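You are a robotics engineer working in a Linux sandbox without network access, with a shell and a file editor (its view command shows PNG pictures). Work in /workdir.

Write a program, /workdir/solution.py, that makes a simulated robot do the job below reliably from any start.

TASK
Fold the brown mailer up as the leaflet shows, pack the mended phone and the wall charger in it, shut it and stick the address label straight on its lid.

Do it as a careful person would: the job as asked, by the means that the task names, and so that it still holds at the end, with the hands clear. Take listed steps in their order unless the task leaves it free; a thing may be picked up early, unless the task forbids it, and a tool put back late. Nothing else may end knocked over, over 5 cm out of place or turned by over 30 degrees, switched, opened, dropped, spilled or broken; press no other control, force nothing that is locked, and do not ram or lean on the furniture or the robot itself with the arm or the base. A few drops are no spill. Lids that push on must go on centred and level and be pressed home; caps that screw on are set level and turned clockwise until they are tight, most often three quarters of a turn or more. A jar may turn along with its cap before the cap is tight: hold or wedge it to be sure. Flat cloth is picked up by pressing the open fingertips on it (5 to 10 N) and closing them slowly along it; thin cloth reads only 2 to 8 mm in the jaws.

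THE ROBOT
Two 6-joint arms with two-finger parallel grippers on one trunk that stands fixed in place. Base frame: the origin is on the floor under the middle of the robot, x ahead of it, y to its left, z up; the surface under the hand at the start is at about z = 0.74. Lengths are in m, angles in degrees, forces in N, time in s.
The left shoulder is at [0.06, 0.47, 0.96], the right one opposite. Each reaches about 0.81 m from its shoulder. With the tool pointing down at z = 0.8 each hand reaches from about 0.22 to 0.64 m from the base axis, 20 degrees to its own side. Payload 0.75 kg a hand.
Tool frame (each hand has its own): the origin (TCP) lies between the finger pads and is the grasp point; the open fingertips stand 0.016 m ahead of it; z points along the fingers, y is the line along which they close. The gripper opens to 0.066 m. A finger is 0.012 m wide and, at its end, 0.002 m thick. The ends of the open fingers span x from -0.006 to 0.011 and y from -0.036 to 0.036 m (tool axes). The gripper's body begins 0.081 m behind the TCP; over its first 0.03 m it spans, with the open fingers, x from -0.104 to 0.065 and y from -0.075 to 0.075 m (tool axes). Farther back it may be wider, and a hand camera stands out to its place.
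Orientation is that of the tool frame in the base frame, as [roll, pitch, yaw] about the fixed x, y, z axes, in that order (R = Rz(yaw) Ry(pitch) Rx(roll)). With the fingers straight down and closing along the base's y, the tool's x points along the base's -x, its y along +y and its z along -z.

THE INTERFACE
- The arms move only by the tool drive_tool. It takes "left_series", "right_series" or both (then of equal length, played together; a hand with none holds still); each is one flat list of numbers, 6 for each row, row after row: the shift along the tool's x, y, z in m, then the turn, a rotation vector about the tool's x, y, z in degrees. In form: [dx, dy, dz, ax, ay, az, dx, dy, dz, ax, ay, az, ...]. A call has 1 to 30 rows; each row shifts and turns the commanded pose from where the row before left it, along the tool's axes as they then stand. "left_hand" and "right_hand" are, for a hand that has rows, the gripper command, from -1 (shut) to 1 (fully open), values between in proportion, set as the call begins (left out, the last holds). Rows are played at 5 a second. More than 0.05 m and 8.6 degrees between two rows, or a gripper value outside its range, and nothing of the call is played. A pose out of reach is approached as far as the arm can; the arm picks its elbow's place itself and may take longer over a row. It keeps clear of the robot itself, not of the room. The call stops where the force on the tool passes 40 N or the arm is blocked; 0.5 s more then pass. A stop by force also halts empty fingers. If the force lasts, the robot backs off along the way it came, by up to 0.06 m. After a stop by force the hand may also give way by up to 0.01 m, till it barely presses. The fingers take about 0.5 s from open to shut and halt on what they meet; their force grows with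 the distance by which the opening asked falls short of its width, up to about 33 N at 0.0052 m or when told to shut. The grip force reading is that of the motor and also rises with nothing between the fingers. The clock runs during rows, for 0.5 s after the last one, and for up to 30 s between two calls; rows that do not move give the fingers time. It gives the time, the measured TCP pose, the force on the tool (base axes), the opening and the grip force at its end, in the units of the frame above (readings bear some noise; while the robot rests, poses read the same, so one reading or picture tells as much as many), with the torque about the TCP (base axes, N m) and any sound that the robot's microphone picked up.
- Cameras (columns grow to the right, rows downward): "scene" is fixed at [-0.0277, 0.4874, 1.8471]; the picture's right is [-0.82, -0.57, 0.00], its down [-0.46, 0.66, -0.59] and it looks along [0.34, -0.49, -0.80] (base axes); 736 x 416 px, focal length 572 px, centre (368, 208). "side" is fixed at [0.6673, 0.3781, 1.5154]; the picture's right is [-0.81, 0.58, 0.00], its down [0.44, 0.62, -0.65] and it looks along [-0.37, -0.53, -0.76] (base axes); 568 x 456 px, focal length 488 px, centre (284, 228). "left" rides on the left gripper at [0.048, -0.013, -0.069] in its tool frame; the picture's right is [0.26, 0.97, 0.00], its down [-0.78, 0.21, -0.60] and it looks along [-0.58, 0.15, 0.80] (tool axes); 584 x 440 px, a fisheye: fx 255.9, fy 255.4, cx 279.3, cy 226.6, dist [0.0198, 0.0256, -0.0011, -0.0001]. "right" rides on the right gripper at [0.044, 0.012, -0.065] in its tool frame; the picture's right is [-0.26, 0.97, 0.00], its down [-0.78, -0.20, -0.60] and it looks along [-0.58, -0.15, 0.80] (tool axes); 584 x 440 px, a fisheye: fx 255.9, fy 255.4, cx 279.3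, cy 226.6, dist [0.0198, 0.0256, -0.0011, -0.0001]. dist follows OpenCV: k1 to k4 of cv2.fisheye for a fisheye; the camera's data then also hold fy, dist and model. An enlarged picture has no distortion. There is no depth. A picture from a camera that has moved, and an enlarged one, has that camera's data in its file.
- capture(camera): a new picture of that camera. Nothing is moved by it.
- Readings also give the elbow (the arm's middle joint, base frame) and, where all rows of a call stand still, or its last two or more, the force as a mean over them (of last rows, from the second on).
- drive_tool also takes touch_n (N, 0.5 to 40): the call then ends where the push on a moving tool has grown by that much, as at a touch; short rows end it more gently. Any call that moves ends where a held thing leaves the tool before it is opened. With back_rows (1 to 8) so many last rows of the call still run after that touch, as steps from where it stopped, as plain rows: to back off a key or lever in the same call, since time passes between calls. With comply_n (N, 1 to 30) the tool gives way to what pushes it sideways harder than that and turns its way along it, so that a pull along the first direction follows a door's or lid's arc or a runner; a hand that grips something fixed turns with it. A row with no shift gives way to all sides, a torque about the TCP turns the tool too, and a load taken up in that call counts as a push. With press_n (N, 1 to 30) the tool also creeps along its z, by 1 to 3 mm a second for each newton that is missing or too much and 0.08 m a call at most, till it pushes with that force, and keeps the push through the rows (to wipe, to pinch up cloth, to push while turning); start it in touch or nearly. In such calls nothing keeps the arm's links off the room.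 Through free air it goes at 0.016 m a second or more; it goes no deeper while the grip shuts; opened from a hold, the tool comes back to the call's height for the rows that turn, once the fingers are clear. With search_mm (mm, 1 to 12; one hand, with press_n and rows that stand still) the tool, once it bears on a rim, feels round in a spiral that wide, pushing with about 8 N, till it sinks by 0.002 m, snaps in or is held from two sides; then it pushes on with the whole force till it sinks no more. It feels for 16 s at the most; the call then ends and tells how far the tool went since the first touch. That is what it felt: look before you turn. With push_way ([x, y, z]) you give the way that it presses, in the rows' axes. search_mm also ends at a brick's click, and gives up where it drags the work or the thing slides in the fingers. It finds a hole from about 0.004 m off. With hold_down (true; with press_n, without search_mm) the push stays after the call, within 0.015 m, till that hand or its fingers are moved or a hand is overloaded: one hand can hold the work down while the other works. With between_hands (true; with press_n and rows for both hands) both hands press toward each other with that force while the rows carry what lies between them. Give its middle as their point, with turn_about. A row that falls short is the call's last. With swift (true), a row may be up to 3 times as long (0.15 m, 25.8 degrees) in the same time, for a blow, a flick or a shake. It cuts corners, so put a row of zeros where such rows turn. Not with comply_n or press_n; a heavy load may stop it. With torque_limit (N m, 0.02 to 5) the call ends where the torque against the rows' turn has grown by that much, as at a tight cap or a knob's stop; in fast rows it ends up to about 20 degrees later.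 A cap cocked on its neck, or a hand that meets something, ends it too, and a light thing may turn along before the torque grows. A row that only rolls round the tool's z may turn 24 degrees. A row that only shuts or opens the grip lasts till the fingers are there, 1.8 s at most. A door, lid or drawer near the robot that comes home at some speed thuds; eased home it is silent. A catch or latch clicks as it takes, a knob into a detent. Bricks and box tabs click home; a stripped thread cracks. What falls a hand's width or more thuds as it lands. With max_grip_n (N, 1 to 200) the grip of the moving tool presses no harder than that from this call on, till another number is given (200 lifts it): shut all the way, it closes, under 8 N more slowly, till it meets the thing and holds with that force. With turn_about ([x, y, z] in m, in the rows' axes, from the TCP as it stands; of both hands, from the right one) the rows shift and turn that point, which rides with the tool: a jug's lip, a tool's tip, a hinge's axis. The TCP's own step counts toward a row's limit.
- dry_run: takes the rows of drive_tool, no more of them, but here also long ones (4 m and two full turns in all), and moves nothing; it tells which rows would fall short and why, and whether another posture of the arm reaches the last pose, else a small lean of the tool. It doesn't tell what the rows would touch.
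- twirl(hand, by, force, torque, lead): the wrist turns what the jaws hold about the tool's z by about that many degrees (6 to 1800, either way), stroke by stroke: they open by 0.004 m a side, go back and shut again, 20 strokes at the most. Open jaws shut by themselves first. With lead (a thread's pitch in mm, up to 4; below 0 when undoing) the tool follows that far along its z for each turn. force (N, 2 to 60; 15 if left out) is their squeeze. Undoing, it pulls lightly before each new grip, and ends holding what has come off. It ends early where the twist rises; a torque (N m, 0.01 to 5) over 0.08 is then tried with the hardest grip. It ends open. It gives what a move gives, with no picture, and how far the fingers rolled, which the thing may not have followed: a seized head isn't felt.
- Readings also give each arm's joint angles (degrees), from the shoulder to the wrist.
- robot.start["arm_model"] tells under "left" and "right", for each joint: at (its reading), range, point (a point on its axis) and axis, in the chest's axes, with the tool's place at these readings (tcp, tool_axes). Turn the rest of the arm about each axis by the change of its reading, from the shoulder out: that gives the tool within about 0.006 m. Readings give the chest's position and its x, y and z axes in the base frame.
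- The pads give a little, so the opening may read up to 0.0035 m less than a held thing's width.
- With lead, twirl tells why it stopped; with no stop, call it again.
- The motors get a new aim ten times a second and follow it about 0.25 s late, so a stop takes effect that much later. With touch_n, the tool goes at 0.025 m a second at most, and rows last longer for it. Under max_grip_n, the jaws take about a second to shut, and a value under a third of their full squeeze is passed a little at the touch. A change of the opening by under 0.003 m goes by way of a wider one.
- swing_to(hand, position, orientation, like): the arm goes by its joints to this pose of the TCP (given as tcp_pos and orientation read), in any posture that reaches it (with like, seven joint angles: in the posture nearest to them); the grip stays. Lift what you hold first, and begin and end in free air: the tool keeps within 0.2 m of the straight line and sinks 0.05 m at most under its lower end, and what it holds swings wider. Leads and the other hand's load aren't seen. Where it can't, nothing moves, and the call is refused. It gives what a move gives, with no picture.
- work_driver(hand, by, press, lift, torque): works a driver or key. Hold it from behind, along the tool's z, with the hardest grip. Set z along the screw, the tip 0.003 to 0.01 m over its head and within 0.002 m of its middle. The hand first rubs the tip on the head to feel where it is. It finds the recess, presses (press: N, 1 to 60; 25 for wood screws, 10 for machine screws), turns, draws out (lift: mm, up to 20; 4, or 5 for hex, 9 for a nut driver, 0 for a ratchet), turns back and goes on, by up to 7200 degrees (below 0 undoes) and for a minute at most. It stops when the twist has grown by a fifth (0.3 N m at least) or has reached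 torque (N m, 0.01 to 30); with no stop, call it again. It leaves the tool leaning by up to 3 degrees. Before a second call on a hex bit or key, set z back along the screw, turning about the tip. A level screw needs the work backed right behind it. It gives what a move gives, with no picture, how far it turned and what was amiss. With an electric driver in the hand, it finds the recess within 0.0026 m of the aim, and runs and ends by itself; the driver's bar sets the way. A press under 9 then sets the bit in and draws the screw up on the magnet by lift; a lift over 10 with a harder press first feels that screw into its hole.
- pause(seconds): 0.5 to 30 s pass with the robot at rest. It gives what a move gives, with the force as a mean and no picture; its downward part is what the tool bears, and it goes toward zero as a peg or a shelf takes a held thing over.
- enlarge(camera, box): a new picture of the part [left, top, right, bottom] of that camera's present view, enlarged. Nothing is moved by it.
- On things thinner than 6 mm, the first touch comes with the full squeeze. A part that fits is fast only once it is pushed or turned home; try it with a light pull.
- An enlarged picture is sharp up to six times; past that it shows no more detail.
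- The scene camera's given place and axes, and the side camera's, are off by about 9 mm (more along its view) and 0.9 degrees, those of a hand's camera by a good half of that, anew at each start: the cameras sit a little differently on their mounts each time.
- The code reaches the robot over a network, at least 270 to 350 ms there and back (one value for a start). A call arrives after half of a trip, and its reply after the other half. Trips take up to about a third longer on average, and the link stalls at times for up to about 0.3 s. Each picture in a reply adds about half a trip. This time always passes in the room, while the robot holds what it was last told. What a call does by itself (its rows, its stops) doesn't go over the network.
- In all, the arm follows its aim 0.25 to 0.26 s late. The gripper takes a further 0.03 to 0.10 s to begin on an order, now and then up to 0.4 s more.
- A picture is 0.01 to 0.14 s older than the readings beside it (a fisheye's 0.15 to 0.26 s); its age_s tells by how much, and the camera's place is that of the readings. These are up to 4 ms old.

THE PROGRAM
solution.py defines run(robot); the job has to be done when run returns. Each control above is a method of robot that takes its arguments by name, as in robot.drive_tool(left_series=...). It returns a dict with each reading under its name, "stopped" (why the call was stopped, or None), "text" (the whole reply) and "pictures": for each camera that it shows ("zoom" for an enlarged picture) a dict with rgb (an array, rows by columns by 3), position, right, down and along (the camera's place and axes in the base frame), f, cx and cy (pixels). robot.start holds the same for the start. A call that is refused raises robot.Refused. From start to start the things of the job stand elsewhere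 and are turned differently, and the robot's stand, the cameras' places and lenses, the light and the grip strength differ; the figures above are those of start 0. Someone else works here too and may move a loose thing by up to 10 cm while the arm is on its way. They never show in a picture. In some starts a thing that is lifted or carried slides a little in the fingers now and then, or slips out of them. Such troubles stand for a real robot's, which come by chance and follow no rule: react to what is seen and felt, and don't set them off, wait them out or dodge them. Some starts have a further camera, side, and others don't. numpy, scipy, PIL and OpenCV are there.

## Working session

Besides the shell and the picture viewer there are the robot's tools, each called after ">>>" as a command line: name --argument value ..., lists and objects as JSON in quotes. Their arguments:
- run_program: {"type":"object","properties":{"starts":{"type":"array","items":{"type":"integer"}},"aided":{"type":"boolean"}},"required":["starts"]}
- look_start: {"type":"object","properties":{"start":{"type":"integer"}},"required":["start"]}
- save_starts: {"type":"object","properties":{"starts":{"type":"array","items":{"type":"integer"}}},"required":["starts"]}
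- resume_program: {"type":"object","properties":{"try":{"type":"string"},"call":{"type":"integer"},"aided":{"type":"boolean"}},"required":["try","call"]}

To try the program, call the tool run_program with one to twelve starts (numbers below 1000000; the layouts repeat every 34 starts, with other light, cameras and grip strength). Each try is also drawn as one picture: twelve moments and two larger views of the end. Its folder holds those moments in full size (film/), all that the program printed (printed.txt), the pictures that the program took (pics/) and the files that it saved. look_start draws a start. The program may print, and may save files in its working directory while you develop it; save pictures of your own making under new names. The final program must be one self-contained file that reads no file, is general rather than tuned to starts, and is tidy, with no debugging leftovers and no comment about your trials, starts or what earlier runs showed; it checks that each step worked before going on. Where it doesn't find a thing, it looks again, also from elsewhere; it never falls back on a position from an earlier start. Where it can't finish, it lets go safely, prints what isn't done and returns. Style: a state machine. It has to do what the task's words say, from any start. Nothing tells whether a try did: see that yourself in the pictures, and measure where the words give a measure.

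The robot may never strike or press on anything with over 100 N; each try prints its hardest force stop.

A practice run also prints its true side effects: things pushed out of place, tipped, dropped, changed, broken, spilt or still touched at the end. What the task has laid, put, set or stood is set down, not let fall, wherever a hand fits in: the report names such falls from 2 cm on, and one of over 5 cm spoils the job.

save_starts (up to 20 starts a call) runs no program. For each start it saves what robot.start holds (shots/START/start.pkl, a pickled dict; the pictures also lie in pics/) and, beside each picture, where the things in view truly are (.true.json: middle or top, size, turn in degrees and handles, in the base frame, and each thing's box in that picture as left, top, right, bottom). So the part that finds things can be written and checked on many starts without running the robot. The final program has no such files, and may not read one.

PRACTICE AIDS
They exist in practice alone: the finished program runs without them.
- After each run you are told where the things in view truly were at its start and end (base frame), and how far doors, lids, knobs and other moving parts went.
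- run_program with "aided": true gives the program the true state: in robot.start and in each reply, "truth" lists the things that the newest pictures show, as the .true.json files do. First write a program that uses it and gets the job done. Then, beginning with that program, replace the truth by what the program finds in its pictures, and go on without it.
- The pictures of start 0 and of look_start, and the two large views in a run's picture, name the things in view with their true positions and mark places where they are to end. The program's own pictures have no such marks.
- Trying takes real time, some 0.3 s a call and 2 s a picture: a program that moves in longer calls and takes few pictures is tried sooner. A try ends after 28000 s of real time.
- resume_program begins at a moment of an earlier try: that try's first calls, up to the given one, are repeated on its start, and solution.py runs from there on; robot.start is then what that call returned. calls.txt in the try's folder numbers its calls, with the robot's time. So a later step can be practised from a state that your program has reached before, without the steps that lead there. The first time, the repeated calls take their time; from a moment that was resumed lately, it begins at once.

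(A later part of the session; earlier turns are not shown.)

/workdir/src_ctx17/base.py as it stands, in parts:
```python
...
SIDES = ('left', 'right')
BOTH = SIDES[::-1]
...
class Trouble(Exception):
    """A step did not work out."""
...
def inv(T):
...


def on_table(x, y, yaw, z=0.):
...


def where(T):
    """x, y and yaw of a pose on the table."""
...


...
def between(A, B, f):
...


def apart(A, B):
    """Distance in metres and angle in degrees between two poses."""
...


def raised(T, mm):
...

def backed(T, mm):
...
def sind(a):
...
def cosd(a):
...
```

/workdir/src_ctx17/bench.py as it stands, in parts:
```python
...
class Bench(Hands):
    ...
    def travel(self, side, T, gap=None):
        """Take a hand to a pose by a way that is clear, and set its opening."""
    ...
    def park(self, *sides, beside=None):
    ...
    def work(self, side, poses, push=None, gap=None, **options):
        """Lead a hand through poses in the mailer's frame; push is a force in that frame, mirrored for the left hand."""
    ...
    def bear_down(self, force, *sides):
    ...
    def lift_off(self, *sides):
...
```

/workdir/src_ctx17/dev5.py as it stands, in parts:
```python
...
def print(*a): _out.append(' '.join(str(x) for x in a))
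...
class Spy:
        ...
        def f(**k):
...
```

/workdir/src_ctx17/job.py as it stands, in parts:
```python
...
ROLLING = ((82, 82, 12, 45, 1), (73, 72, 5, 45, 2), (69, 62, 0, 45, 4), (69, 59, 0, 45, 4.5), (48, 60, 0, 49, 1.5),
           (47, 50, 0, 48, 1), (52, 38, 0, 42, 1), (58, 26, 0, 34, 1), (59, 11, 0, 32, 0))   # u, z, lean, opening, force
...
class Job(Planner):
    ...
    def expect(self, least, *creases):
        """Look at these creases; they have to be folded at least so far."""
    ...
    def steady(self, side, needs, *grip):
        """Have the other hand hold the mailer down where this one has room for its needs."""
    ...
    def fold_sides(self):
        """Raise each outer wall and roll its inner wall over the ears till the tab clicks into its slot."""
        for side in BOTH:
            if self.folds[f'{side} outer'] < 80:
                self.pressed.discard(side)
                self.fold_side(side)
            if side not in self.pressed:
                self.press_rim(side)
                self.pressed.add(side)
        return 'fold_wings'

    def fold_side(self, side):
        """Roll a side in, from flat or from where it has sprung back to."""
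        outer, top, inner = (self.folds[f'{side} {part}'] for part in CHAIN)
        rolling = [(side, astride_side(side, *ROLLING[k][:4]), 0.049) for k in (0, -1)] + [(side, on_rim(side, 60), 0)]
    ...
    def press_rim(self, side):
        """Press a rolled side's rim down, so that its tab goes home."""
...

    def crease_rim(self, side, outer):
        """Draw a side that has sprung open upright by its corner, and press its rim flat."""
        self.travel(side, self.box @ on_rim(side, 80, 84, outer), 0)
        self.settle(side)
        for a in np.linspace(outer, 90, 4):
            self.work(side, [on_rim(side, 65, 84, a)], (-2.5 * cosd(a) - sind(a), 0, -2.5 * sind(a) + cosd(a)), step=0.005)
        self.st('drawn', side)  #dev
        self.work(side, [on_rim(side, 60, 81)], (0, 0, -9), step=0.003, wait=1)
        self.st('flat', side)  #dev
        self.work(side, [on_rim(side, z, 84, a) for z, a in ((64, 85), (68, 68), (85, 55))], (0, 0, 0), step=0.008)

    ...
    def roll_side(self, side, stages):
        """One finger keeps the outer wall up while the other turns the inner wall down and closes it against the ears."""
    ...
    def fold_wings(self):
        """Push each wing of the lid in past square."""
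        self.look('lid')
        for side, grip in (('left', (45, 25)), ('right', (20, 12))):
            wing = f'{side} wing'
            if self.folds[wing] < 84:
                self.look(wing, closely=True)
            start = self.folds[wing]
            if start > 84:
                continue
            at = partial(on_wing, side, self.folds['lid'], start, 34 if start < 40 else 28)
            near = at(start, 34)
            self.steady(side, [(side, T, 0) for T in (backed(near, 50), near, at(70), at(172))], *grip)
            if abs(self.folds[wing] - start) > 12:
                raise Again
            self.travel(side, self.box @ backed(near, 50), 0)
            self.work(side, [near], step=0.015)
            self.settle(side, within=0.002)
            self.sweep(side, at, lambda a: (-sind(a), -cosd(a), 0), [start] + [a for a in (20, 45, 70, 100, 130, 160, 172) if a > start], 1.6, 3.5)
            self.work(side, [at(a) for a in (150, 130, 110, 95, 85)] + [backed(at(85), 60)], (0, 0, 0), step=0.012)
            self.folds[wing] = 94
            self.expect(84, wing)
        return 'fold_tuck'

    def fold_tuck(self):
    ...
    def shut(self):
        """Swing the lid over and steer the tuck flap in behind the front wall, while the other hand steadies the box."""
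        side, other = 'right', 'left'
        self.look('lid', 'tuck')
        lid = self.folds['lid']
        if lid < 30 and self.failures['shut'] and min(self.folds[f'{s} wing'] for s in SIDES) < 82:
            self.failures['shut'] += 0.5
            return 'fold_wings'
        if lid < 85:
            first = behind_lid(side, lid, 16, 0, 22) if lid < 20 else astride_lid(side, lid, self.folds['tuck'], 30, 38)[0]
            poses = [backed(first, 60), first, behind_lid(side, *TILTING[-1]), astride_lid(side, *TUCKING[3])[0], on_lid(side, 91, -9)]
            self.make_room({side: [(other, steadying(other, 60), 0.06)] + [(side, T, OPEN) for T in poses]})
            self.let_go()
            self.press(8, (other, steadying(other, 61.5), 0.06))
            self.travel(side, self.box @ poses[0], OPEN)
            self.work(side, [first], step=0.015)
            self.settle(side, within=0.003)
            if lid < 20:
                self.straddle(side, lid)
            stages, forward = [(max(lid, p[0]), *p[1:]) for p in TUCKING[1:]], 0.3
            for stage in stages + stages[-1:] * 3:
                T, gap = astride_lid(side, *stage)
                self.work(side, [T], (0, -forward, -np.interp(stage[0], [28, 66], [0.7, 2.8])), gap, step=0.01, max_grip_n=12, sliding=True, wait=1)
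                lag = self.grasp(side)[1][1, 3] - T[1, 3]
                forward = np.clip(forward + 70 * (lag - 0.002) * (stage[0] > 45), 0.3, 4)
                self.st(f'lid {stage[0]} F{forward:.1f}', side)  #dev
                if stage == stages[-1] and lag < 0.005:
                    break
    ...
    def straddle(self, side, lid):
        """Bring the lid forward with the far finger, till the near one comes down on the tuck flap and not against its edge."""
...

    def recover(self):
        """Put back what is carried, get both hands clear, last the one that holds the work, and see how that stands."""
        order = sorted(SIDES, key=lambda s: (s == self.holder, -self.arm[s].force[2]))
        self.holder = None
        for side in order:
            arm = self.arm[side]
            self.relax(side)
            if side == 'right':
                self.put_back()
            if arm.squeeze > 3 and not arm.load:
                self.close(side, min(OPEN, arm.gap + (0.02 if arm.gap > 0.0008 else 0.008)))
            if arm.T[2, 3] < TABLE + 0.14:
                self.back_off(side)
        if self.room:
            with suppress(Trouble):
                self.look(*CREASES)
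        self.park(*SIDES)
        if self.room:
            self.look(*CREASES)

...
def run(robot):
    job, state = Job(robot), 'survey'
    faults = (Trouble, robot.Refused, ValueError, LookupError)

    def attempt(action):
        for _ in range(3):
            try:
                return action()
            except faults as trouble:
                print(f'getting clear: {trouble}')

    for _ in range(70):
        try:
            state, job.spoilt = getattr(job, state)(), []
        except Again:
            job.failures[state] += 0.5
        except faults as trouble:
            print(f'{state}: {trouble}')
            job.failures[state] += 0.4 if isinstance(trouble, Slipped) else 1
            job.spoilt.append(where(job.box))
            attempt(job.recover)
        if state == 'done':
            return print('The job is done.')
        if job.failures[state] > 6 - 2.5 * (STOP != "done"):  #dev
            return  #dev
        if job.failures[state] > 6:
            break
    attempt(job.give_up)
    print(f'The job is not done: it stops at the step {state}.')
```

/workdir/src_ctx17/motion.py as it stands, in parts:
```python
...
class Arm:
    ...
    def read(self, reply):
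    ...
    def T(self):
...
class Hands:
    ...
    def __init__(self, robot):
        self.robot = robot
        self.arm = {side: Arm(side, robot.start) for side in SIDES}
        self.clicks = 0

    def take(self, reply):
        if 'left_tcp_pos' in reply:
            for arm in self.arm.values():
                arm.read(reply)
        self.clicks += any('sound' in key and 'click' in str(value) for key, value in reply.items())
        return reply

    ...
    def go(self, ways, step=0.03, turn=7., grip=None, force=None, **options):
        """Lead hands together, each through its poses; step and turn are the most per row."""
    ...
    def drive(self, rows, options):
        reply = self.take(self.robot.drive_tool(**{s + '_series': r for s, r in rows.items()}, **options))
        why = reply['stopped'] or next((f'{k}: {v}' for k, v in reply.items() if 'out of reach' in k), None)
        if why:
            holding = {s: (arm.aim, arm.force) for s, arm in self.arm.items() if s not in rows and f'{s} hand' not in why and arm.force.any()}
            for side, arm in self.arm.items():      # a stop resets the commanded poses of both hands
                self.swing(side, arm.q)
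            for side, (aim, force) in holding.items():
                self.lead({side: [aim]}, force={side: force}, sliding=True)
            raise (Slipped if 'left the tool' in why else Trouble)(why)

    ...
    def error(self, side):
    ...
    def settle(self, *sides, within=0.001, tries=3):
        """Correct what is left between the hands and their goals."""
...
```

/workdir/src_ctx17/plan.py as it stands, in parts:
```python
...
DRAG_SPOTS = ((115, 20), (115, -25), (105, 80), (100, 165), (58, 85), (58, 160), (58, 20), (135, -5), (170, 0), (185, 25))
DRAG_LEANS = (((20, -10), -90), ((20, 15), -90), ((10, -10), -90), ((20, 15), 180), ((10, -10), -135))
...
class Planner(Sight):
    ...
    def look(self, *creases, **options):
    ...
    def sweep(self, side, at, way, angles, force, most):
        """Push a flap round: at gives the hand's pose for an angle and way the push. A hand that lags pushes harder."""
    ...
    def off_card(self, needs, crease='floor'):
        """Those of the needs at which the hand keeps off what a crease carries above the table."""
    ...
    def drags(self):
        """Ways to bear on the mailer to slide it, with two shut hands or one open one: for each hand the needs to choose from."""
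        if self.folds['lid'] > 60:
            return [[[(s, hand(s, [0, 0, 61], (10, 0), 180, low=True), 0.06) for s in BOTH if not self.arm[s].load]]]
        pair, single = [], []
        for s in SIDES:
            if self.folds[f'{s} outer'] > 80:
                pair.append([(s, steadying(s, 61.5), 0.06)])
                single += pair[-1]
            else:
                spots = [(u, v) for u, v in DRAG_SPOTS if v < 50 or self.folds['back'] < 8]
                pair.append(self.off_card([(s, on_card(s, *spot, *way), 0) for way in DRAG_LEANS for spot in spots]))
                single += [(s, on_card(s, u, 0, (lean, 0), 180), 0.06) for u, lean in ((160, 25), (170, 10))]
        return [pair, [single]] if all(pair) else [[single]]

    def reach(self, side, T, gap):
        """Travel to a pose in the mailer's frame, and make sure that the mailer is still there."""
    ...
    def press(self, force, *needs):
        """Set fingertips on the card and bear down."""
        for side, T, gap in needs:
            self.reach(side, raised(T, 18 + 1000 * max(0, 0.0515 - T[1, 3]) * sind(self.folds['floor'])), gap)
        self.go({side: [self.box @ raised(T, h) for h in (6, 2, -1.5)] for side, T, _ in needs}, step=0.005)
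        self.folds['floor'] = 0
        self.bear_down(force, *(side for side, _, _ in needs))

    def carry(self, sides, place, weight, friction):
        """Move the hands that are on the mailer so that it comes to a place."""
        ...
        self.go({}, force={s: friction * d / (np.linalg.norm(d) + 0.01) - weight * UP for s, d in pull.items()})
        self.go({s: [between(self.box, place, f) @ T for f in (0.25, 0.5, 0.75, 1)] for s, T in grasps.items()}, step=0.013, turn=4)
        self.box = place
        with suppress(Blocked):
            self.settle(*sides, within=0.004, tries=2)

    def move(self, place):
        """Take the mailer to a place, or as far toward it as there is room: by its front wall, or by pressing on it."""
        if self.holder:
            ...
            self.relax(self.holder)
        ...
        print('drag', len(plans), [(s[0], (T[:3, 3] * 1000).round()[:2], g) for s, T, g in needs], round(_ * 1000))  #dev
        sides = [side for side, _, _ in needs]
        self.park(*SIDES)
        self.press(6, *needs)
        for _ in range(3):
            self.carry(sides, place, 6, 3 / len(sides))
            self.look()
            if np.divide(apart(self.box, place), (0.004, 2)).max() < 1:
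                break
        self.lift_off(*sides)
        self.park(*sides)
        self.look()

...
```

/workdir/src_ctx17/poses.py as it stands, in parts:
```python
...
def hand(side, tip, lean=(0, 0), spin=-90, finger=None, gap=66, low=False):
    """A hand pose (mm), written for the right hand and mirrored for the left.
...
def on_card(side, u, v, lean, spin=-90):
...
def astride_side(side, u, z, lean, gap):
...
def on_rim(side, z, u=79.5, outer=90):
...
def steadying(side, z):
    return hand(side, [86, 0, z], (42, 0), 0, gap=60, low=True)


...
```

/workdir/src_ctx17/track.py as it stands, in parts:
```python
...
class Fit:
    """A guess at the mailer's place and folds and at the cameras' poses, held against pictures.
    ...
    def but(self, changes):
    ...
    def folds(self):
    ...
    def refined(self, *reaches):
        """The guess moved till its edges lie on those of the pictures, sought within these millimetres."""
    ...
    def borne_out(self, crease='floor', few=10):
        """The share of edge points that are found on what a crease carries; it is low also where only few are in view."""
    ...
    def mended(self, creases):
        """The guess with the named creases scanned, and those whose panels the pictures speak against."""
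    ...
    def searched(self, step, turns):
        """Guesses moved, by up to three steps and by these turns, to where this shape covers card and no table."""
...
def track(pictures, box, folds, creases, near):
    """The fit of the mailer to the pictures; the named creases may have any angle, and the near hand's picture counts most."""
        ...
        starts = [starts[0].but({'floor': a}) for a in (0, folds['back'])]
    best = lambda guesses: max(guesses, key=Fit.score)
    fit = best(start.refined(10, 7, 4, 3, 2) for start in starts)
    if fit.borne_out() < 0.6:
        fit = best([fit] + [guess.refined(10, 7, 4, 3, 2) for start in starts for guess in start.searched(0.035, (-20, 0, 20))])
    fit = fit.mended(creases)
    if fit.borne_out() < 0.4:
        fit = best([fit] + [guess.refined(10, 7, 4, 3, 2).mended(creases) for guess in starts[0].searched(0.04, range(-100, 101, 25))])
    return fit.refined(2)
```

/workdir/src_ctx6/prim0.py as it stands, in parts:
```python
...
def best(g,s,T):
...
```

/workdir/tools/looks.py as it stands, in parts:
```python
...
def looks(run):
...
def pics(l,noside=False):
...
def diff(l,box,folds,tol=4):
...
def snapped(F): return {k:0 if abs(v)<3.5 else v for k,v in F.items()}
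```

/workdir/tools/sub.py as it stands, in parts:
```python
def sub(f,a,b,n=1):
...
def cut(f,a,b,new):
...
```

```bash
cd /workdir; for k in 14 16 19; do echo == $k; sed -n '/fold_wings/,/fold_tuck/p' runs/089_start$k/out.txt | cut -c1-200 | head -42; done
```

```text
== 14
== #640 t909 fold_wings
  #643 look72 b0.75 lid>-0/0.7
  #646 look73 b0.74 Lwing>0/0.8
room left None 11
 #650 20 F1.5 l -114,35,104 e(2,-1,2) g0.1/16 box(-1,-1,2,t2) Lwing=16
 #651 45 F1.4 l -108,19,100 e(1,1,1) g0.1/16 box(-1,-1,2,t3) Lwing=41
 #652 70 F1.3 l -93,9,99 e(1,0,1) g0.1/16 box(-1,-1,2,t2) Lwing=70
 #653 100 F1.3 l -75,17,103 e(0,0,-2) g0.1/17 box(1,1,-1,t2) Lwing=94
 #654 130 F1.3 l -60,40,106 e(-0,3,-3) g0.1/16 box(2,2,-2,t2) Lwing=121 lid=-4
 #655 160 F1.3 l -50,52,103 e(-3,2,-4) g0.1/16 box(3,2,-3) Lwing=144 lid=-7
 #656 172 F1.2 l -44,59,104 e(-0,1,-2) g0.1/16 box(3,2,-3) Lwing=161
  #660 look74 b0.69 Lwing>87/0.7
  #663 look75 b0.70 Rwing>2/0.5
room left None 9
  #670 look76 b0.69 front>90/0.7
room right None 14
 #690 20 F1.6 r 117,36,103 e(-0,-0,0) g0.0/16 box(1,1,-0,t2) Lwing=83 lid=1 back=84 Rwing=18
 #691 45 F1.5 r 108,17,100 e(-1,-1,1) g0.0/16 box(1,1,-0,t3) Rwing=46
 #692 70 F1.4 r 93,9,99 e(-1,0,2) g0.0/16 box(1,1,0,t2) Rwing=72
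 #693 100 F1.5 r 76,16,105 e(-0,1,0) g0.0/16 box(-1,2,2,t2) Rwing=93
 #694 130 F1.5 r 61,38,109 e(1,2,-0) g0.0/16 box(-2,2,3,t1) lid=-4 Rwing=119
 #695 160 F1.6 r 49,51,106 e(1,1,-1) g0.0/16 box(-3,2,5) lid=-7 Rwing=141
 #696 172 F1.4 r 44,60,106 e(-0,2,0) g0.0/17 box(-3,2,5) Rwing=162
  #700 look79 b0.73 Rwing>87/0.5
== #700 t992 fold_tuck
== #883 t1343 fold_wings
  #886 look104 b0.43 lid>-34/0.3 OFF(-36,-37,-90.0) BAD{'Lwing': (59, 83), 'lid': (-34, -5), 'back': (79, 91), 'tuck': (42, 71), 'Rwing': (121, 34)}
  peek left wing 0.29
  #892 look105 b0.45 mv(-36,35,-91) front>99 back>85 Lwing>59/0.1 OFF(-10,13,175.1) BAD{'Lwing': (59, 83), 'lid': (-35, 6), 'tuck': (42, 71), 'Rwing': (121, 34)}
room right [337.5 -20.  -90. ] 16
  #897 look106 b0.46 mv(-2,15,-1) OFF(0,-0,179.4) BAD{'Lwing': (60, 83), 'lid': (-36, 24), 'tuck': (42, 71), 'Rwing': (121, 40)}
  !! [('fold_wings', 2337), ('steady', 2183), ('hold', 1859)] box(0,-0,-179) Rinner=87 Rtop=93 Lwing=83 lid=24 tuck=71 Rwing=40
fold_wings: the mailer has been moved
  #903 look107 b0.53 lid>24 tuck>92 Lwing>-8 Rwing>36 OFF(1,0,179.5) BAD{'Lwing': (-8, 83), 'tuck': (92, 71)}
  #907 look108 b0.60 tuck>74 OFF(0,1,179.3) BAD{'Lwing': (-9, 83), 'lid': (26, 6)}
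== #907 t1438 fold_wings
  #910 look109 b0.60 lid>26/0.3 OFF(0,1,179.4) BAD{'Lwing': (-9, 83), 'lid': (26, 6)}
  peek left wing 0.36
  #916 look110 b0.54 Lwing>80/0.2 OFF(-0,1,179.4) BAD{'lid': (27, 6), 'tuck': (78, 71)}
room right [337.5 -40.  -90. ] 16
drag 6 [('l', array([-86.,   0.]), 0.06), ('r', array([86.,  0.]), 0.06)] -184
  !! [('fold_wings', 2337), ('steady', 2183), ('hold', 1859)] box(-0,1,-179) lid=6 Rwing=37
== 16
== #711 t1002 fold_wings
  #714 look84 b0.72 lid>-0/0.7
  #717 look85 b0.71 Lwing>0/0.8
room left None 15
 #722 20 F1.6 l -117,36,104 e(-0,1,1) g0.0/25 box(-1,0,0,t2) Lwing=17
 #723 45 F1.4 l -107,16,102 e(2,-3,2) g0.0/25 box(-2,-0,0,t2) Lwing=48
 #724 70 F1.1 l -92,7,99 e(2,-1,2) g0.0/25 box(-2,-0,0,t2) Lwing=73
 #725 100 F1.2 l -75,16,103 e(-0,-2,-2) g0.0/26 box(-0,1,-1,t1) Lwing=97
 #726 130 F1.2 l -60,38,107 e(-1,-0,-3) g0.0/25 box(0,1,-1,t1) Lwing=126 lid=-5
 #727 160 F1.1 l -47,52,106 e(1,1,-1) g0.0/25 box(0,1,-2) Lwing=158
 #728 172 F1.0 l -44,58,105 e(0,-0,-1) g0.0/26 box(0,1,-2) Lwing=169
  #731 look86 b0.60 Lwing>90/0.6
  peek right wing 0.23
  #736 look87 b0.62 Rwing>0/0.3
room left [350. -20. -90.] 16
  #751 look89 b0.75 front>90/0.9
room right None 16
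 #765 20 F1.6 r 117,35,102 e(0,-0,-0) g0.0/26 box(0,0,0,t2) Rwing=21 back=83 Lwing=89 lid=-0
 #766 45 F1.5 r 109,18,99 e(-0,-1,0) g0.0/26 box(1,0,-0,t2) Rwing=46 front=91
 #767 70 F1.4 r 93,9,99 e(-0,0,1) g0.0/26 box(1,0,0,t2) Rwing=70
 #768 100 F1.5 r 76,16,103 e(1,-3,-2) g0.0/26 box(1,-0,0,t1) Rwing=96 lid=-3
 #769 130 F1.7 r 62,36,107 e(3,-1,-3) g0.0/26 Rwing=122 lid=-5
 #770 160 F1.7 r 51,52,105 e(4,1,-2) g0.0/26 Rwing=154 lid=-8
 #771 172 F1.5 r 47,61,105 e(3,2,-1) g0.0/25 Rwing=172
  #775 look92 b0.75 Rwing>93/0.7
== #775 t1094 fold_tuck
== 19
== #795 t1090 fold_wings
  #799 look92 b0.78 lid>-1/0.8
  #803 look93 b0.79 Lwing>0/0.8
room left [350.  -0. -80.] 16
 #814 20 F1.6 l -114,37,105 e(2,-1,3) g0.1/23 box(-1,-0,1,t3) Lwing=15
 #815 45 F1.4 l -107,17,102 e(2,-2,2) g0.1/24 box(-1,-0,1,t4) Lwing=45 front=91
 #816 70 F1.3 l -92,9,99 e(2,0,1) g0.1/23 box(-1,-1,1,t3) Lwing=72
 #817 100 F1.3 l -76,16,103 e(-0,-1,-2) g0.1/24 box(1,0,-1,t3) Lwing=93
 #818 130 F1.5 l -61,37,107 e(-2,-0,-3) g0.1/24 box(1,1,-2,t2) Lwing=122 lid=-5
 #819 160 F1.5 l -51,52,105 e(-3,1,-2) g0.1/24 box(2,2,-2) Lwing=148 front=89
 #820 172 F1.3 l -45,60,105 e(-1,2,-0) g0.1/24 box(2,2,-2) Lwing=169
  #825 look95 b0.77 Lwing>89/0.8
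  #829 look96 b0.77 Rwing>0/0.6
room left [350.  -0. -90.] 16
  #845 look98 b0.82 front>89/0.9
room right None 16
 #859 20 F1.6 r 116,35,104 e(-0,0,2) g0.1/24 box(0,0,0,t2) Lwing=89 lid=-0 back=84 Rwing=20
 #860 45 F1.4 r 107,17,100 e(-2,-1,1) g0.1/23 box(0,0,-0,t2) Rwing=47 front=91
 #861 70 F1.2 r 92,9,100 e(-1,0,2) g0.1/24 box(0,0,-0,t2) Rwing=71
 #862 100 F1.2 r 75,18,105 e(0,-0,0) g0.1/23 box(-0,-0,0,t1) lid=-4 Rwing=96
 #863 130 F1.2 r 60,37,108 e(1,0,-2) g0.1/23 Rwing=124
 #864 160 F1.1 r 48,54,108 e(1,2,0) g0.1/23 lid=-7 Rwing=159
 #865 172 F0.9 r 43,59,107 e(-1,1,1) g0.1/24 Rwing=172
  #869 look101 b0.76 Rwing>91/0.6
== #869 t1186 fold_tuck
```

```bash
cd /workdir; export OMP_NUM_THREADS=1; cat tools/evt.py tools/env.py tools/sub.py; cat tools/fake.py; sed -n '/ shut$/,/fold_wings/p' runs/089_start14/out.txt | cut -c1-220 | head -40
```

```text
# python3 tools/evt.py RUN [noside] : tracker on all logged looks
exec(open('/workdir/tools/looks.py').read())
np.set_printoptions(precision=1)
noside='noside' in sys.argv; ALL='all' in sys.argv
for run in [a for a in sys.argv[1:] if a[0]=='0']:
    L=looks(run); T=0; D=[]
    for l in L:
        if l['kind']!='look' or None in l['files']: continue
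        P=pics(l,noside); t1=time.time(); f=track(P,l['box'],snapped(l['folds']),l['creases'],l['near']); T+=time.time()-t1; e=np.vstack([f.edges(),f.areas()]).sum(1)
        d,bad=diff(l,f.box,f.folds,6); B,F=true_state(l); bad={k:v for k,v in bad.items() if not(k[1:] in('top','inner','fear') and l['state']=='fold_sides' and abs(v[0]-v[1])<13)}; bad.update({abbr(k)+'?':(round(f.folds[k]),round(F[k])) for k in NAMES if k not in l['truth']['fresh'] and abs(f.folds[k]-F[k])>12 and abs(f.folds[k]-l['folds'][k])>8}); D.append(d)
        if ALL or bad or np.abs(d/[2.5,2.5,1]).max()>1 or e[1]/e[0]<.45: print(l['i'],l['state'],[abbr(c) for c in l['creases']][:4],l['near'] or '',d,bad,f'n{e[0]:.0f} f{e[1]/e[0]:.2f} b{e[2]/e[3]:.3f}')
    print(run,len(D),'looks',f'{T:.0f}s','rms',np.sqrt(np.mean(np.square(D),0)),'median',np.median(np.abs(D),0))
import sys,pickle,glob,json,time; RESUME=None
import os
for f in ('base','motion','shape','card','room','eyes','track','things','poses','bench','sight','plan','job'):
    if os.path.exists(f'/workdir/src/{f}.py'): exec(compile(open(f'/workdir/src/{f}.py').read(),f,'exec'))
np.set_printoptions(precision=3,suppress=True,linewidth=170)
def things(k):
    out={}
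    for f in glob.glob(f'/workdir/shots/{k%34}/pics/*.true.json'):
        for t in json.load(open(f))['things']: out[t['name']]=t
    return out
def start(k): return pickle.load(open(f'/workdir/shots/{k}/start.pkl','rb'))
def sheet(ims,cols,w,path='/workdir/view/a.png'):
    ims=[np.ascontiguousarray(np.clip(i,0,255).astype(np.uint8)) for i in ims]; ims=[cv2.cvtColor(i,cv2.COLOR_GRAY2RGB) if i.ndim==2 else i for i in ims]
    ims=[cv2.resize(i,(w,int(w*i.shape[0]/i.shape[1])),interpolation=cv2.INTER_AREA) for i in ims]; h=max(i.shape[0] for i in ims)
    ims=[np.pad(i,((0,h-i.shape[0]),(0,0),(0,0))) for i in ims]; ims+=[ims[0]*0]*(-len(ims)%cols)
    cv2.imwrite(path,np.vstack([np.hstack(ims[i:i+cols]) for i in range(0,len(ims),cols)])[...,::-1])
def tag(im,t): im=np.ascontiguousarray(np.clip(im,0,255).astype(np.uint8)); cv2.putText(im,str(t),(3,18),0,.6,(255,255,0),2); return im
def load_tour(d,noside=False):
    class R: start=pickle.load(open(d+'/start.pkl','rb'))
    if noside: R.start['pictures'].pop('side',None)
    g=Job(R); g.box=find_blank([g.picture(n,x) for n,x in g.cameras.items()])[1]; P=[]
    for n,q,balls,data in pickle.load(open(d+'/tour.pkl','rb')):
        if noside and n=='side': continue
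        p=Picture(data,g.eye(n,q),balls); p.name,p.q,p.raw=n,q,data['rgb']; P.append(p)
    return g,P
def overlay(p,box,folds,reach=3,scale=1):
    im=cv2.resize(p.raw,None,fx=scale,fy=scale,interpolation=cv2.INTER_CUBIC).astype(np.float32); im[...,1]+=40*(1-cv2.resize(p.clear,None,fx=scale,fy=scale)); im=np.clip(im,0,255).astype(np.uint8)
    X,*_=edges_in_view(folds,apply(inv(box),p.T[:3,3]))
    for q in p.pixels(apply(box,X)): cv2.circle(im,tuple(((q.clip(-9,3000)+.5)*scale).astype(int)),1,(255,0,0),-1)
    return im
TOURS={int(d.split('start')[1]):d for d in glob.glob('/workdir/runs/071_*')}

def cal(k):
    g,P=load_tour(TOURS[k]); box,mount,arms=pickle.load(open(TOURS[k]+'/cal.pkl','rb'))
    g.box,g.mount=box,mount
    for s,(o,b) in arms.items(): g.arm[s].offset,g.arm[s].base=o,b
    for p in P: p.T=g.eye(p.name,p.q)
    return g,P
_Pinit=Picture.__init__
def _pi(s,data,T,balls):
    if balls.shape[1]==4:
        balls=np.c_[balls,np.zeros(len(balls))]; n=len(FINGER_POINTS); per=36+2*n+len(PALM_POINTS)
        for a in (0,1):
            k=len(balls)-(2-a)*per+36; balls[k:k+2*n,3]=Arm('left',_S0).balls()[36,3]; balls[k:k+2*n,4]=np.repeat([1+2*a,2+2*a],n)
    _Pinit(s,data,T,balls)
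Picture.__init__=_pi; _S0=start(0)
def sub(f,a,b,n=1):
    f='/workdir/src/'+f+'.py'; s=open(f).read(); assert s.count(a)>=1,(f,a[:60]); open(f,'w').write(s.replace(a,b) if n==0 else s.replace(a,b,n))
def cut(f,a,b,new):
    f='/workdir/src/'+f+'.py'; s=open(f).read(); i=s.index(a); j=s.index(b,i); open(f,'w').write(s[:i]+new+s[j:])
exec(open('/workdir/tools/env.py').read()); exec(open('/workdir/tools/rooms.py').read())
import traceback
V='-v' in sys.argv
_print=print
def print(*a):
    if V: _print('   ',*a)
    elif a[0] in('aside',): G.notes.append('aside '+a[1])
    elif a[0]=='route': G.notes.append(f'r{a[1]}/{a[2]}')
    elif a[0]=='room' and 'crease_front' in callers(): G.notes.append(f'{a[1]}{(where(G.box) if a[2] is None else a[2])[2]:.0f}/{a[3]}')
    elif a[0]=='room' and a[3]<4: G.notes.append(f'{G.state}:m{a[3]}')
def callers(): return [f.name for f in traceback.extract_stack()]
def fit_face(P,n,T): return T,.9
class Fake(Job):
    def st(s,*a): pass
    def look(s,*a,**k): s.held=s.grasp(s.holder)[1] if s.holder else None
    def find(s,n,**k): return s.room.things[n]
    def label_in_hand(s,g): return np.eye(4),1
    def pictures_of(s,X): return []
    def found(s,*a): pass
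    def lies_in_box(s,n,f,l): s.packed.append(n); s.room.things.pop(n); return True
    def let_go(s):
        if s.holder: s.folds['front']=50 if 'crease_back'==callers()[-3] else 82
        Job.let_go(s)
    def fetch(s,n): s.notes.append('fetch '+n); Job.fetch(s,n)
    def close(s,side,gap,most=200,wait=2):
        c=callers(); a=s.arm[side]; a.grip=gap; a.load=None
        if gap==0: gap=SIZES[s.cur][1] if 'pick' in c else .002
        if 'lever' in c and gap==.042: gap=.0517
        a.gap=gap; s.rows+=wait+3; return gap
    def pick(s,n,l): s.cur=n; Job.pick(s,n,l)
    def lead(s,aims,grip=None,force=None,free=False,wait=0,sliding=False,**o):
        n=max(map(len,aims.values())); s.rows+=n+wait+4; c=callers()
        for h,g in (grip or {}).items():
            if g!=s.arm[h].grip: s.arm[h].gap=g
            s.arm[h].grip=g
        for h,f in (force or {}).items(): s.arm[h].force=np.array(f,float)
        for i in range(n):
            for h,p in aims.items(): s.arm[h].q=s.arm[h].aim=p[i]
            for h in aims:
                a=s.arm[h]; b=s.arm[OTHER[h]]; P=hand_points(a.T,a.gap); C=hand_points(a.true(a.drive(a.q,a.force)+SAG*a.chain.weight(a.q)),a.gap)
                m={'stand':np.maximum(C[:,0]-.179,C[:,2]-.86).min(),'obst':s.room.clearance(P,['label']*('take_label' in c)+([s.cur] if 'pick' in c else [])+list(GOODS)*('fetch' in c)).min(),
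                   'hands':hand_distance(b.T,b.gap,P).min()-float(os.environ.get('HM',.004)),'table':P[56:,2].min()-TABLE-.005,'ease':a.ease(a.T[None])[0]/1000}
                for k,v in m.items():
                    key=f"{s.state}/{[x for x in c if x not in('lead','go','work','callers')][-1]}:{h[0]}:{k}"
                    if v<-.0015: s.bad[key]=min(s.bad.get(key,0),round(v*1000))
for k in [int(a) for a in sys.argv[1:] if a!='-v']:
    a=approx(k); G=g=Fake(a.robot); g.box,g.room=a.box,a.room; g.rows=0; g.bad={}; g.notes=[]; g.state='clear_table'; t=time.time(); g.cur=''
    for h,arm in g.arm.items(): arm.q=arm.aim=arm.posture(g.parking(h))
    n=0
    while g.state!=os.environ.get('END','done'):
        print(g.state)
        try: g.state=getattr(g,g.state)()
        except Again:
            n+=1
            if n>9: g.notes.append('LOOP'); break
        except Exception as e:
            g.notes.append(f'FAIL {g.state} {[(f.name,f.lineno) for f in traceback.extract_tb(e.__traceback__)][1:]} {e!r}'); break
    _print(k,f'{g.rows/5:.0f}s cpu{time.time()-t:.0f}',g.notes,g.bad,flush=True)
== #822 t1174 shut
  #826 look99 b0.79 lid>-39/0.9 tuck>58/0.7
room right None 15
 #837 tilted r 22,-6,156 e(-2,1,3) g65.7/0 box(-0,-2,-0,t1) lid=26 back=87 tuck=58 Rwing=84 front=87
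 #838 lid 28 r 22,-5,139 e(-0,-0,3) g55.0/0 box(0,-3,-1) tuck=70
 #839 lid 35 F0.3 r 21,-8,126 e(0,2,4) g55.0/0 box(0,-3,-1) lid=32 tuck=86
 #840 lid 42 F0.3 r 22,-7,116 e(2,4,7) g54.7/2 box(0,-4,-2) tuck=103
 #841 lid 49 F0.6 r 21,-5,108 e(1,7,11) g50.3/2 box(0,-5,-3) tuck=117 Linner=86 Ltop=93
  #842 STOP stopped in row 1 (right hand): the held thing left the tool; the commanded pose is now the
  #846 STOP stopped in row 2 (right hand): the held thing left the tool; the commanded pose is now the
 #850 lid 57 F0.9 r 22,-6,96 e(2,6,10) g50.4/2 box(3,-11,-3) lid=30 back=90 tuck=127
 #851 lid 66 F1.4 r 19,-7,89 e(-0,8,13) g51.0/4 box(1,-14,-4) tuck=124
 #852 lid 74 F2.1 r 17,-7,84 e(-2,12,13) g52.1/6 box(1,-14,-4) 
 #853 lid 80 F2.9 r 17,-9,82 e(-3,13,14) g52.0/9 box(1,-14,-4) Lwing=87 lid=35 tuck=131 Rwing=87
 #854 lid 80 F3.7 r 17,-9,82 e(-3,13,14) g51.7/9 box(1,-14,-4) 
 #855 lid 80 F4.0 r 17,-10,82 e(-3,13,14) g52.8/10 box(0,-14,-5) 
 #856 lid 80 F4.0 r 17,-10,82 e(-3,13,14) g52.8/10 box(0,-14,-5) 
  !! [('shut', 2446)] box(0,-14,-5) 
shut: the lid does not go down
  #857 STOP stopped in row 1 (right hand): the held thing left the tool; the commanded pose is now the
  peek floor 0.23
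  #870 look101 b0.20 mv(-36,-60,-96) tuck>70 OFF(-15,10,-120.1) BAD{'Lwing': (77, 98), 'lid': (-39, -5), 'back': (83, 91), 'tuck': (70, 87), 'Rwing': (86, 34)}
  peek floor 0.31
  #879 look102 b0.35 mv(-55,-94,-65) tuck>40 Lwing>63 Rwing>117 OFF(-33,-35,-87.4) BAD{'Lwing': (63, 83), 'lid': (-39, -5), 'tuck': (40, 71), 'Rwing': (117, 34)}
== #879 t1343 shut
  #883 look103 b0.40 lid>-37/0.2 tuck>42/0.3 OFF(-35,-35,-89.1) BAD{'Lwing': (62, 83), 'lid': (-37, -5), 'back': (82, 91), 'tuck': (42, 71), 'Rwing': (119, 34)}
== #883 t1343 fold_wings
```

```bash
cd /workdir; export OMP_NUM_THREADS=1; cat > /tmp/e1.py <<'E'
exec(open('/workdir/tools/sub.py').read())
# 1 steadying
sub('poses',"hand(side, [86, 0, z], (42, 0), 0, gap=60, low=True)","hand(side, [83, 0, z], (42, 0), 0, gap=60, low=True)")
sub('plan','''        self.go({side: [self.box @ raised(T, h) for h in (6, 2, -1.5)] for side, T, _ in needs}, step=0.005)
        self.folds['floor'] = 0
        self.bear_down(force, *(side for side, _, _ in needs))
''','''        sides = [side for side, _, _ in needs]
        if any(T[2, 3] > 0.05 for _, T, _ in needs):
            self.go({side: self.box @ raised(T, 8) for side, T, _ in needs}, step=0.005)
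            self.settle(*sides, within=0.0015, tries=2)
        self.go({side: [self.box @ raised(T, h) for h in (6, 2, -1.5)] for side, T, _ in needs}, step=0.005)
        self.folds['floor'] = 0
        self.bear_down(force, *sides)
        if any(self.error(side)[2] > 0.007 for side in sides):
            raise Trouble('the fingers have slid off the rim')
''')
# 5 drags
sub('motion',"raise (Slipped if 'left the tool' in why else Trouble)(why)","raise (Slipped if 'left the tool' in why else Trouble if reply['stopped'] else Blocked)(why)")
sub('plan','''        for _ in range(3):
            self.carry(sides, place, 6, 3 / len(sides))
            self.look()
            if np.divide(apart(self.box, place), (0.004, 2)).max() < 1:
                break
''','''        to_go = lambda: np.divide(apart(self.box, place), (0.004, 2)).max()
        with suppress(Blocked):
            for _ in range(3):
                before = to_go()
                self.carry(sides, place, 6, 3 / len(sides))
                self.look()
                if not 1 < to_go() < max(3, 0.7 * before):
                    break
''')
sub('plan','''        self.go({s: [between(self.box, place, f) @ T for f in (0.25, 0.5, 0.75, 1)] for s, T in grasps.items()}, step=0.013, turn=4)
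        self.box = place
''','''        start, self.box = self.box, place
        self.go({s: [between(start, place, f) @ T for f in (0.25, 0.5, 0.75, 1)] for s, T in grasps.items()}, step=0.013, turn=4)
''')
E
python3 /tmp/e1.py; grep -h -B6 -A8 "would meet" runs/089_start{15,19,27}/out.txt | cut -c1-260
```

```text
  #140 find15 charger [ 465.4 -248.4 -102.5] c0.60 err(11,-0,-9,-0.8)
== #151 t225 stand_front
room right [325. -60. -45.] 10
drag 1 [('l', array([-105.,   80.]), 0), ('r', array([115.,  20.]), 0)] 16
  #169 look18 b0.98 mv(2,9,-4)
  !! [('stand_front', 2126), ('make_room', 1731), ('move', 1837)] box(0,3,-1) 
stand_front: left hand out of reach, approached as far as the arm can: row 1 (row 1: the arm would meet the robot's body; short by 0.004 m and 1.0 degrees)
  #185 look19 b0.98 mv(4,4,-0)
== #191 t273 stand_front
room right [ 362.5 -100.   -45. ] 16
drag 1 [('l', array([-105.,   80.]), 0), ('r', array([115.,  20.]), 0)] 16
  #208 look23 b0.98 mv(-4,0,0)
 #236 push r 27,-111,9 e(2,4,3) g0.1/26 box(-1,2,1) 
 #237 push r 28,-102,25 e(3,5,2) g0.1/25 box(-0,3,2) front=39
 #238 push r 28,-87,38 e(3,4,2) g0.1/26 box(-0,3,2) front=59
--
== #385 t517 stand_back
room right [262.5 -40.  -95. ] 16
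drag 1 [('l', array([-58.,  20.]), 0), ('r', array([115.,  20.]), 0)] 16
  #404 look48 b0.97 mv(1,11,13)
  #410 look49 b0.93 mv(4,9,9)
  !! [('stand_back', 2153), ('make_room', 1731), ('move', 1837)] box(0,-2,-2) front=77 Rfear=-14 Lfear=-12
stand_back: right hand out of reach, approached as far as the arm can: row 3 (row 3: the arm would meet the robot's body; short by 0.005 m and 1.0 degrees)
  #424 look50 b0.95 mv(-1,-2,-4)
  #430 look51 b0.96 front>56
== #430 t578 stand_back
room right [262.5  40.  -95. ] 16
drag 1 [('l', array([-115.,  -25.]), 0), ('r', array([115.,  20.]), 0)] 16
  #435 look52 b0.96 front>78
  #450 look54 b0.96 mv(3,4,0)
 #482 F11 a155 in7 r 2,4,31 e(-8,-11,10) g0.1/24 box(2,1,0) lid=-10 Lbear=-38 back=152 Rbear=-38 front=81
--
== #457 t600 stand_back
room right [ 262.5 -160.   -95. ] 16
drag 1 [('l', array([-58.,  20.]), 0), ('r', array([115.,  20.]), 0)] 16
  #476 look55 b0.96 mv(-2,16,10)
  #484 look56 b0.91 mv(-1,12,8)
  !! [('stand_back', 2153), ('make_room', 1731), ('move', 1837)] box(0,-5,-2) Rfear=-25 front=79 Lfear=-17
stand_back: right hand out of reach, approached as far as the arm can: row 4 (row 4: the arm would meet the robot's body; short by 0.006 m and 1.0 degrees)
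  #498 look57 b0.95 mv(-0,-6,-3)
== #504 t662 stand_back
room right [ 275. -140. -100.] 16
drag 1 [('l', array([-115.,   20.]), 0), ('r', array([115.,  20.]), 0)] 16
 #548 F10 a156 in2 r 7,7,26 e(-3,-3,4) g0.1/26 box(2,2,1) Lbear=-44 Rbear=-44 back=153 Rfear=-17 lid=-9 front=82
 #549 F11 a159 in2 r 6,6,23 e(-4,-3,3) g0.1/26 box(2,2,0) Lbear=-59 Rbear=-59 back=157 lid=-15
  #559 look64 b0.92 front>82/0.8 Lbear>-28 Rbear>-28
  #563 look65 b0.92 back>92/0.9
```

```bash
cd /workdir; export OMP_NUM_THREADS=1; cat > /tmp/e2.py <<'E'
exec(open('/workdir/tools/sub.py').read())
cut('plan',"        start, self.box = self.box, place\n","\n    def move(",'''        with suppress(Blocked):
            self.go({s: [between(self.box, place, f) @ T for f in (0.25, 0.5, 0.75, 1)] for s, T in grasps.items()}, step=0.013, turn=4)
            self.settle(*sides, within=0.004, tries=2)
        self.box = on_table(*where(self.arm[sides[0]].goal @ inv(grasps[sides[0]])))
''')
cut('plan',"        to_go = lambda","        self.lift_off(*sides)\n        self.park(*sides)",'''        to_go = lambda: np.divide(apart(self.box, place), (0.004, 2)).max()
        for _ in range(3):
            before = to_go()
            self.carry(sides, place, 6, 3 / len(sides))
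            self.look()
            if not 1 < to_go() < max(3, 0.85 * before):
                break
''')
# 2 clicks
cut('job',"        for side in BOTH:\n            if self.folds[f'{side} outer'] < 80:","        return 'fold_wings'\n\n    def fold_side",'''        for side in BOTH:
            if self.folds[f'{side} outer'] < 80:
                self.pressed.discard(side)
                self.clicked = False
                self.fold_side(side)
            if side not in self.pressed:
                self.press_rim(side)
                for _ in range(2):
                    if not self.clicked:
                        self.seat_tab(side)
                self.pressed.add(side)
''')
sub('job','''    def crease_rim(self''','''    def seat_tab(self, side):
        """Pinch and press a rolled side once more, whose tab has not clicked."""
        above = astride_side(side, 66, 80, 0, 36)
        self.steady(side, [(side, T, 0.036) for T in (above, astride_side(side, *ROLLING[-1][:4]), on_rim(side, 60))])
        self.travel(side, self.box @ above, 0.036)
        self.settle(side, within=0.002, tries=2)
        self.look(near=side)
        self.roll_side(side, ((62, 50, 0, 36, 0), *ROLLING[-2:]))
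        self.press_rim(side)

    def crease_rim(self''')
sub('motion',"self.clicks = 0","self.clicked = False")
sub('motion',"self.clicks += any(","self.clicked |= any(")
sub('job','''    def recover(self):''','''    def step(self, state):
        """Do a state's work and name the next; a side that has sprung open again is seen to first."""
        sprung = min(self.folds[f'{s} outer'] for s in SIDES) < 72
        if sprung and state in ('fold_wings', 'fold_tuck', 'pack') and not self.packed:
            return 'fold_sides'
        return getattr(self, state)()

    def recover(self):''')
sub('job',"state, job.spoilt = getattr(job, state)(), []","state, job.spoilt = job.step(state), []")
sub('plan','''            else:
                spots = [(u, v) for u, v in DRAG_SPOTS if v < 50 or self.folds['back'] < 8]
                pair.append(self.off_card([(s, on_card(s, *spot, *way), 0) for way in DRAG_LEANS for spot in spots]))
                single += [(s, on_card(s, u, 0, (lean, 0), 180), 0.06) for u, lean in ((160, 25), (170, 10))]
        return [pair, [single]] if all(pair) else [[single]]
''','''            elif self.folds[f'{s} outer'] < 30:
                spots = [(u, v) for u, v in DRAG_SPOTS if v < 50 or self.folds['back'] < 8]
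                pair.append(self.off_card([(s, on_card(s, *spot, *way), 0) for way in DRAG_LEANS for spot in spots]))
                single += [(s, on_card(s, u, 0, (lean, 0), 180), 0.06) for u, lean in ((160, 25), (170, 10))]
        single = single or [(s, on_card(s, 0, 0, (0, -10), 90), 0.06) for s in BOTH]
        return [pair, [single]] if len(pair) == 2 and all(pair) else [[single]]
''')
# 3 wings
cut('job',"        self.look('lid')\n        for side, grip in","        return 'fold_tuck'\n",'''        self.look('lid')
        least = max(85, 88 - 1.5 * self.failures['fold_wings'])
        for side, grip in (('left', (45, 25)), ('right', (20, 12))):
            wing = f'{side} wing'
            if self.folds[wing] < least:
                self.look(wing, closely=True)
            start = self.folds[wing]
            if start > least:
                continue
            at = partial(on_wing, side, self.folds['lid'], start, 34 if start < 40 else 28)
            near, end = at(start, 34), 176 if start < 40 else 186
            self.steady(side, [(side, T, 0) for T in (backed(near, 50), near, at(70), at(end))], *grip)
            if abs(self.folds[wing] - start) > 12 or min(self.folds[f'{s} outer'] for s in SIDES) < 72:
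                raise Again
            self.travel(side, self.box @ backed(near, 50), 0)
            self.work(side, [near], step=0.015)
            self.settle(side, within=0.002)
            self.sweep(side, at, lambda a: (-sind(a), -cosd(a), 0), [start] + [a for a in (20, 45, 70, 100, 130, 160, end) if a > start], 1.6, 3.5)
            self.work(side, [at(a) for a in (150, 130, 110, 95, 85)] + [backed(at(85), 60)], (0, 0, 0), step=0.012)
            self.folds[wing] = 92
            self.expect(least, wing)
''')
sub('job',"for s in SIDES) < 82:","for s in SIDES) < 85:")
sub('job','''                self.straddle(side, lid)
''','''                self.folds['lid'] = -10
                self.straddle(side, lid)
''')
# 4 tracker
cut('track',"    best = lambda guesses","    return fit.refined(2)",'''    best = lambda guesses: max(guesses, key=Fit.score)
    fit = best(start.refined(10, 7, 4, 3, 2) for start in starts)
    if fit.borne_out() < 0.6 and 'lid' in creases:
        fit = best([fit] + [starts[0].but({'lid': a}).refined(10, 7, 4, 3, 2) for a in (-42, -20, 0, 25, 50, 90)])
    fit = fit.mended(creases)
    if fit.borne_out() < 0.6:
        moved = best(guess.refined(10, 7, 4, 3, 2) for start in starts for guess in start.searched(0.035, (-20, 0, 20)))
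        if np.divide(apart(moved.box, fit.box), (0.003, 1.5)).max() > 1:
            fit = best([fit, moved.mended(creases)])
    if fit.borne_out() < 0.4:
        guesses = starts[0].searched(0.04, np.arange(-165, 0, 25) - where(box)[2])
        fit = best([fit] + [guess.refined(10, 7, 4, 3, 2).mended(creases) for guess in guesses])
''')
E
python3 /tmp/e2.py; cat > /tmp/t1.py <<'E'
exec(open('/workdir/tools/looks.py').read())
np.set_printoptions(precision=1)
L=looks('089_start14')
for i in (101,102):
  for noside in (0,1):
    l=L[i]; P=pics(l,noside); t=time.time(); f=track(P,l['box'],snapped(l['folds']),l['creases'],l['near']); print(i,noside,len(P),len(l['creases']),diff(l,f.box,f.folds,6),round(f.borne_out(),2),round(time.time()-t), where(inv(l['box'])@l['truth']['box'])*[1e3,1e3,1])
E
python3 /tmp/t1.py
```

```text
101 0 4 16 (array([ 48.3,  50. , -26. ]), {'Rinner': (71, 91), 'Rtop': (39, 88), 'Lwing': (83, 98), 'Router': (50, 90), 'lid': (41, -5), 'back': (84, 91), 'Rfear': (-43, 89), 'tuck': (27, 87), 'Rwing': (46, 34), 'floor': (0, 16)}) 0.15 28 [-18.3 -62.8  24.2]
101 1 3 16 (array([ 44.9,  41.2, -28.3]), {'Rinner': (70, 91), 'Rtop': (37, 88), 'Router': (51, 90), 'lid': (36, -5), 'back': (85, 91), 'Rbear': (-45, 90), 'Rfear': (-43, 89), 'tuck': (32, 87), 'Ltop': (87, 94), 'Rwing': (89, 34), 'floor': (0, 16)}) 0.22 26 [-18.3 -62.8  24.2]
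102 0 5 16 (array([-29. , -36.8, -84.4]), {'lid': (-39, -5), 'back': (83, 91), 'tuck': (44, 71), 'Rwing': (117, 34)}) 0.32 30 [-37.6 -49.1  22.7]
102 1 4 16 (array([-29.5, -34.3, -84.7]), {'lid': (-36, -5), 'back': (83, 91), 'tuck': (41, 71), 'Rwing': (116, 34)}) 0.32 29 [-37.6 -49.1  22.7]
```

```bash
cd /workdir; export OMP_NUM_THREADS=1; cat /tmp/v2.py; python3 /tmp/v2.py 3 089_start14:102
```

```text
exec(open('/workdir/tools/looks.py').read())
ims=[]
for a in sys.argv[2:]:
    run,i,*names=a.split(':'); l=looks(run if '_' in run else '083_start'+run)[int(i)]
    ims+=[tag(p.raw,f'{run}:{i} {l["kind"]} {p.name}') for p in pics(l) if not names or p.name[:2] in names]
sheet(ims,int(sys.argv[1]),1800//int(sys.argv[1]))
```

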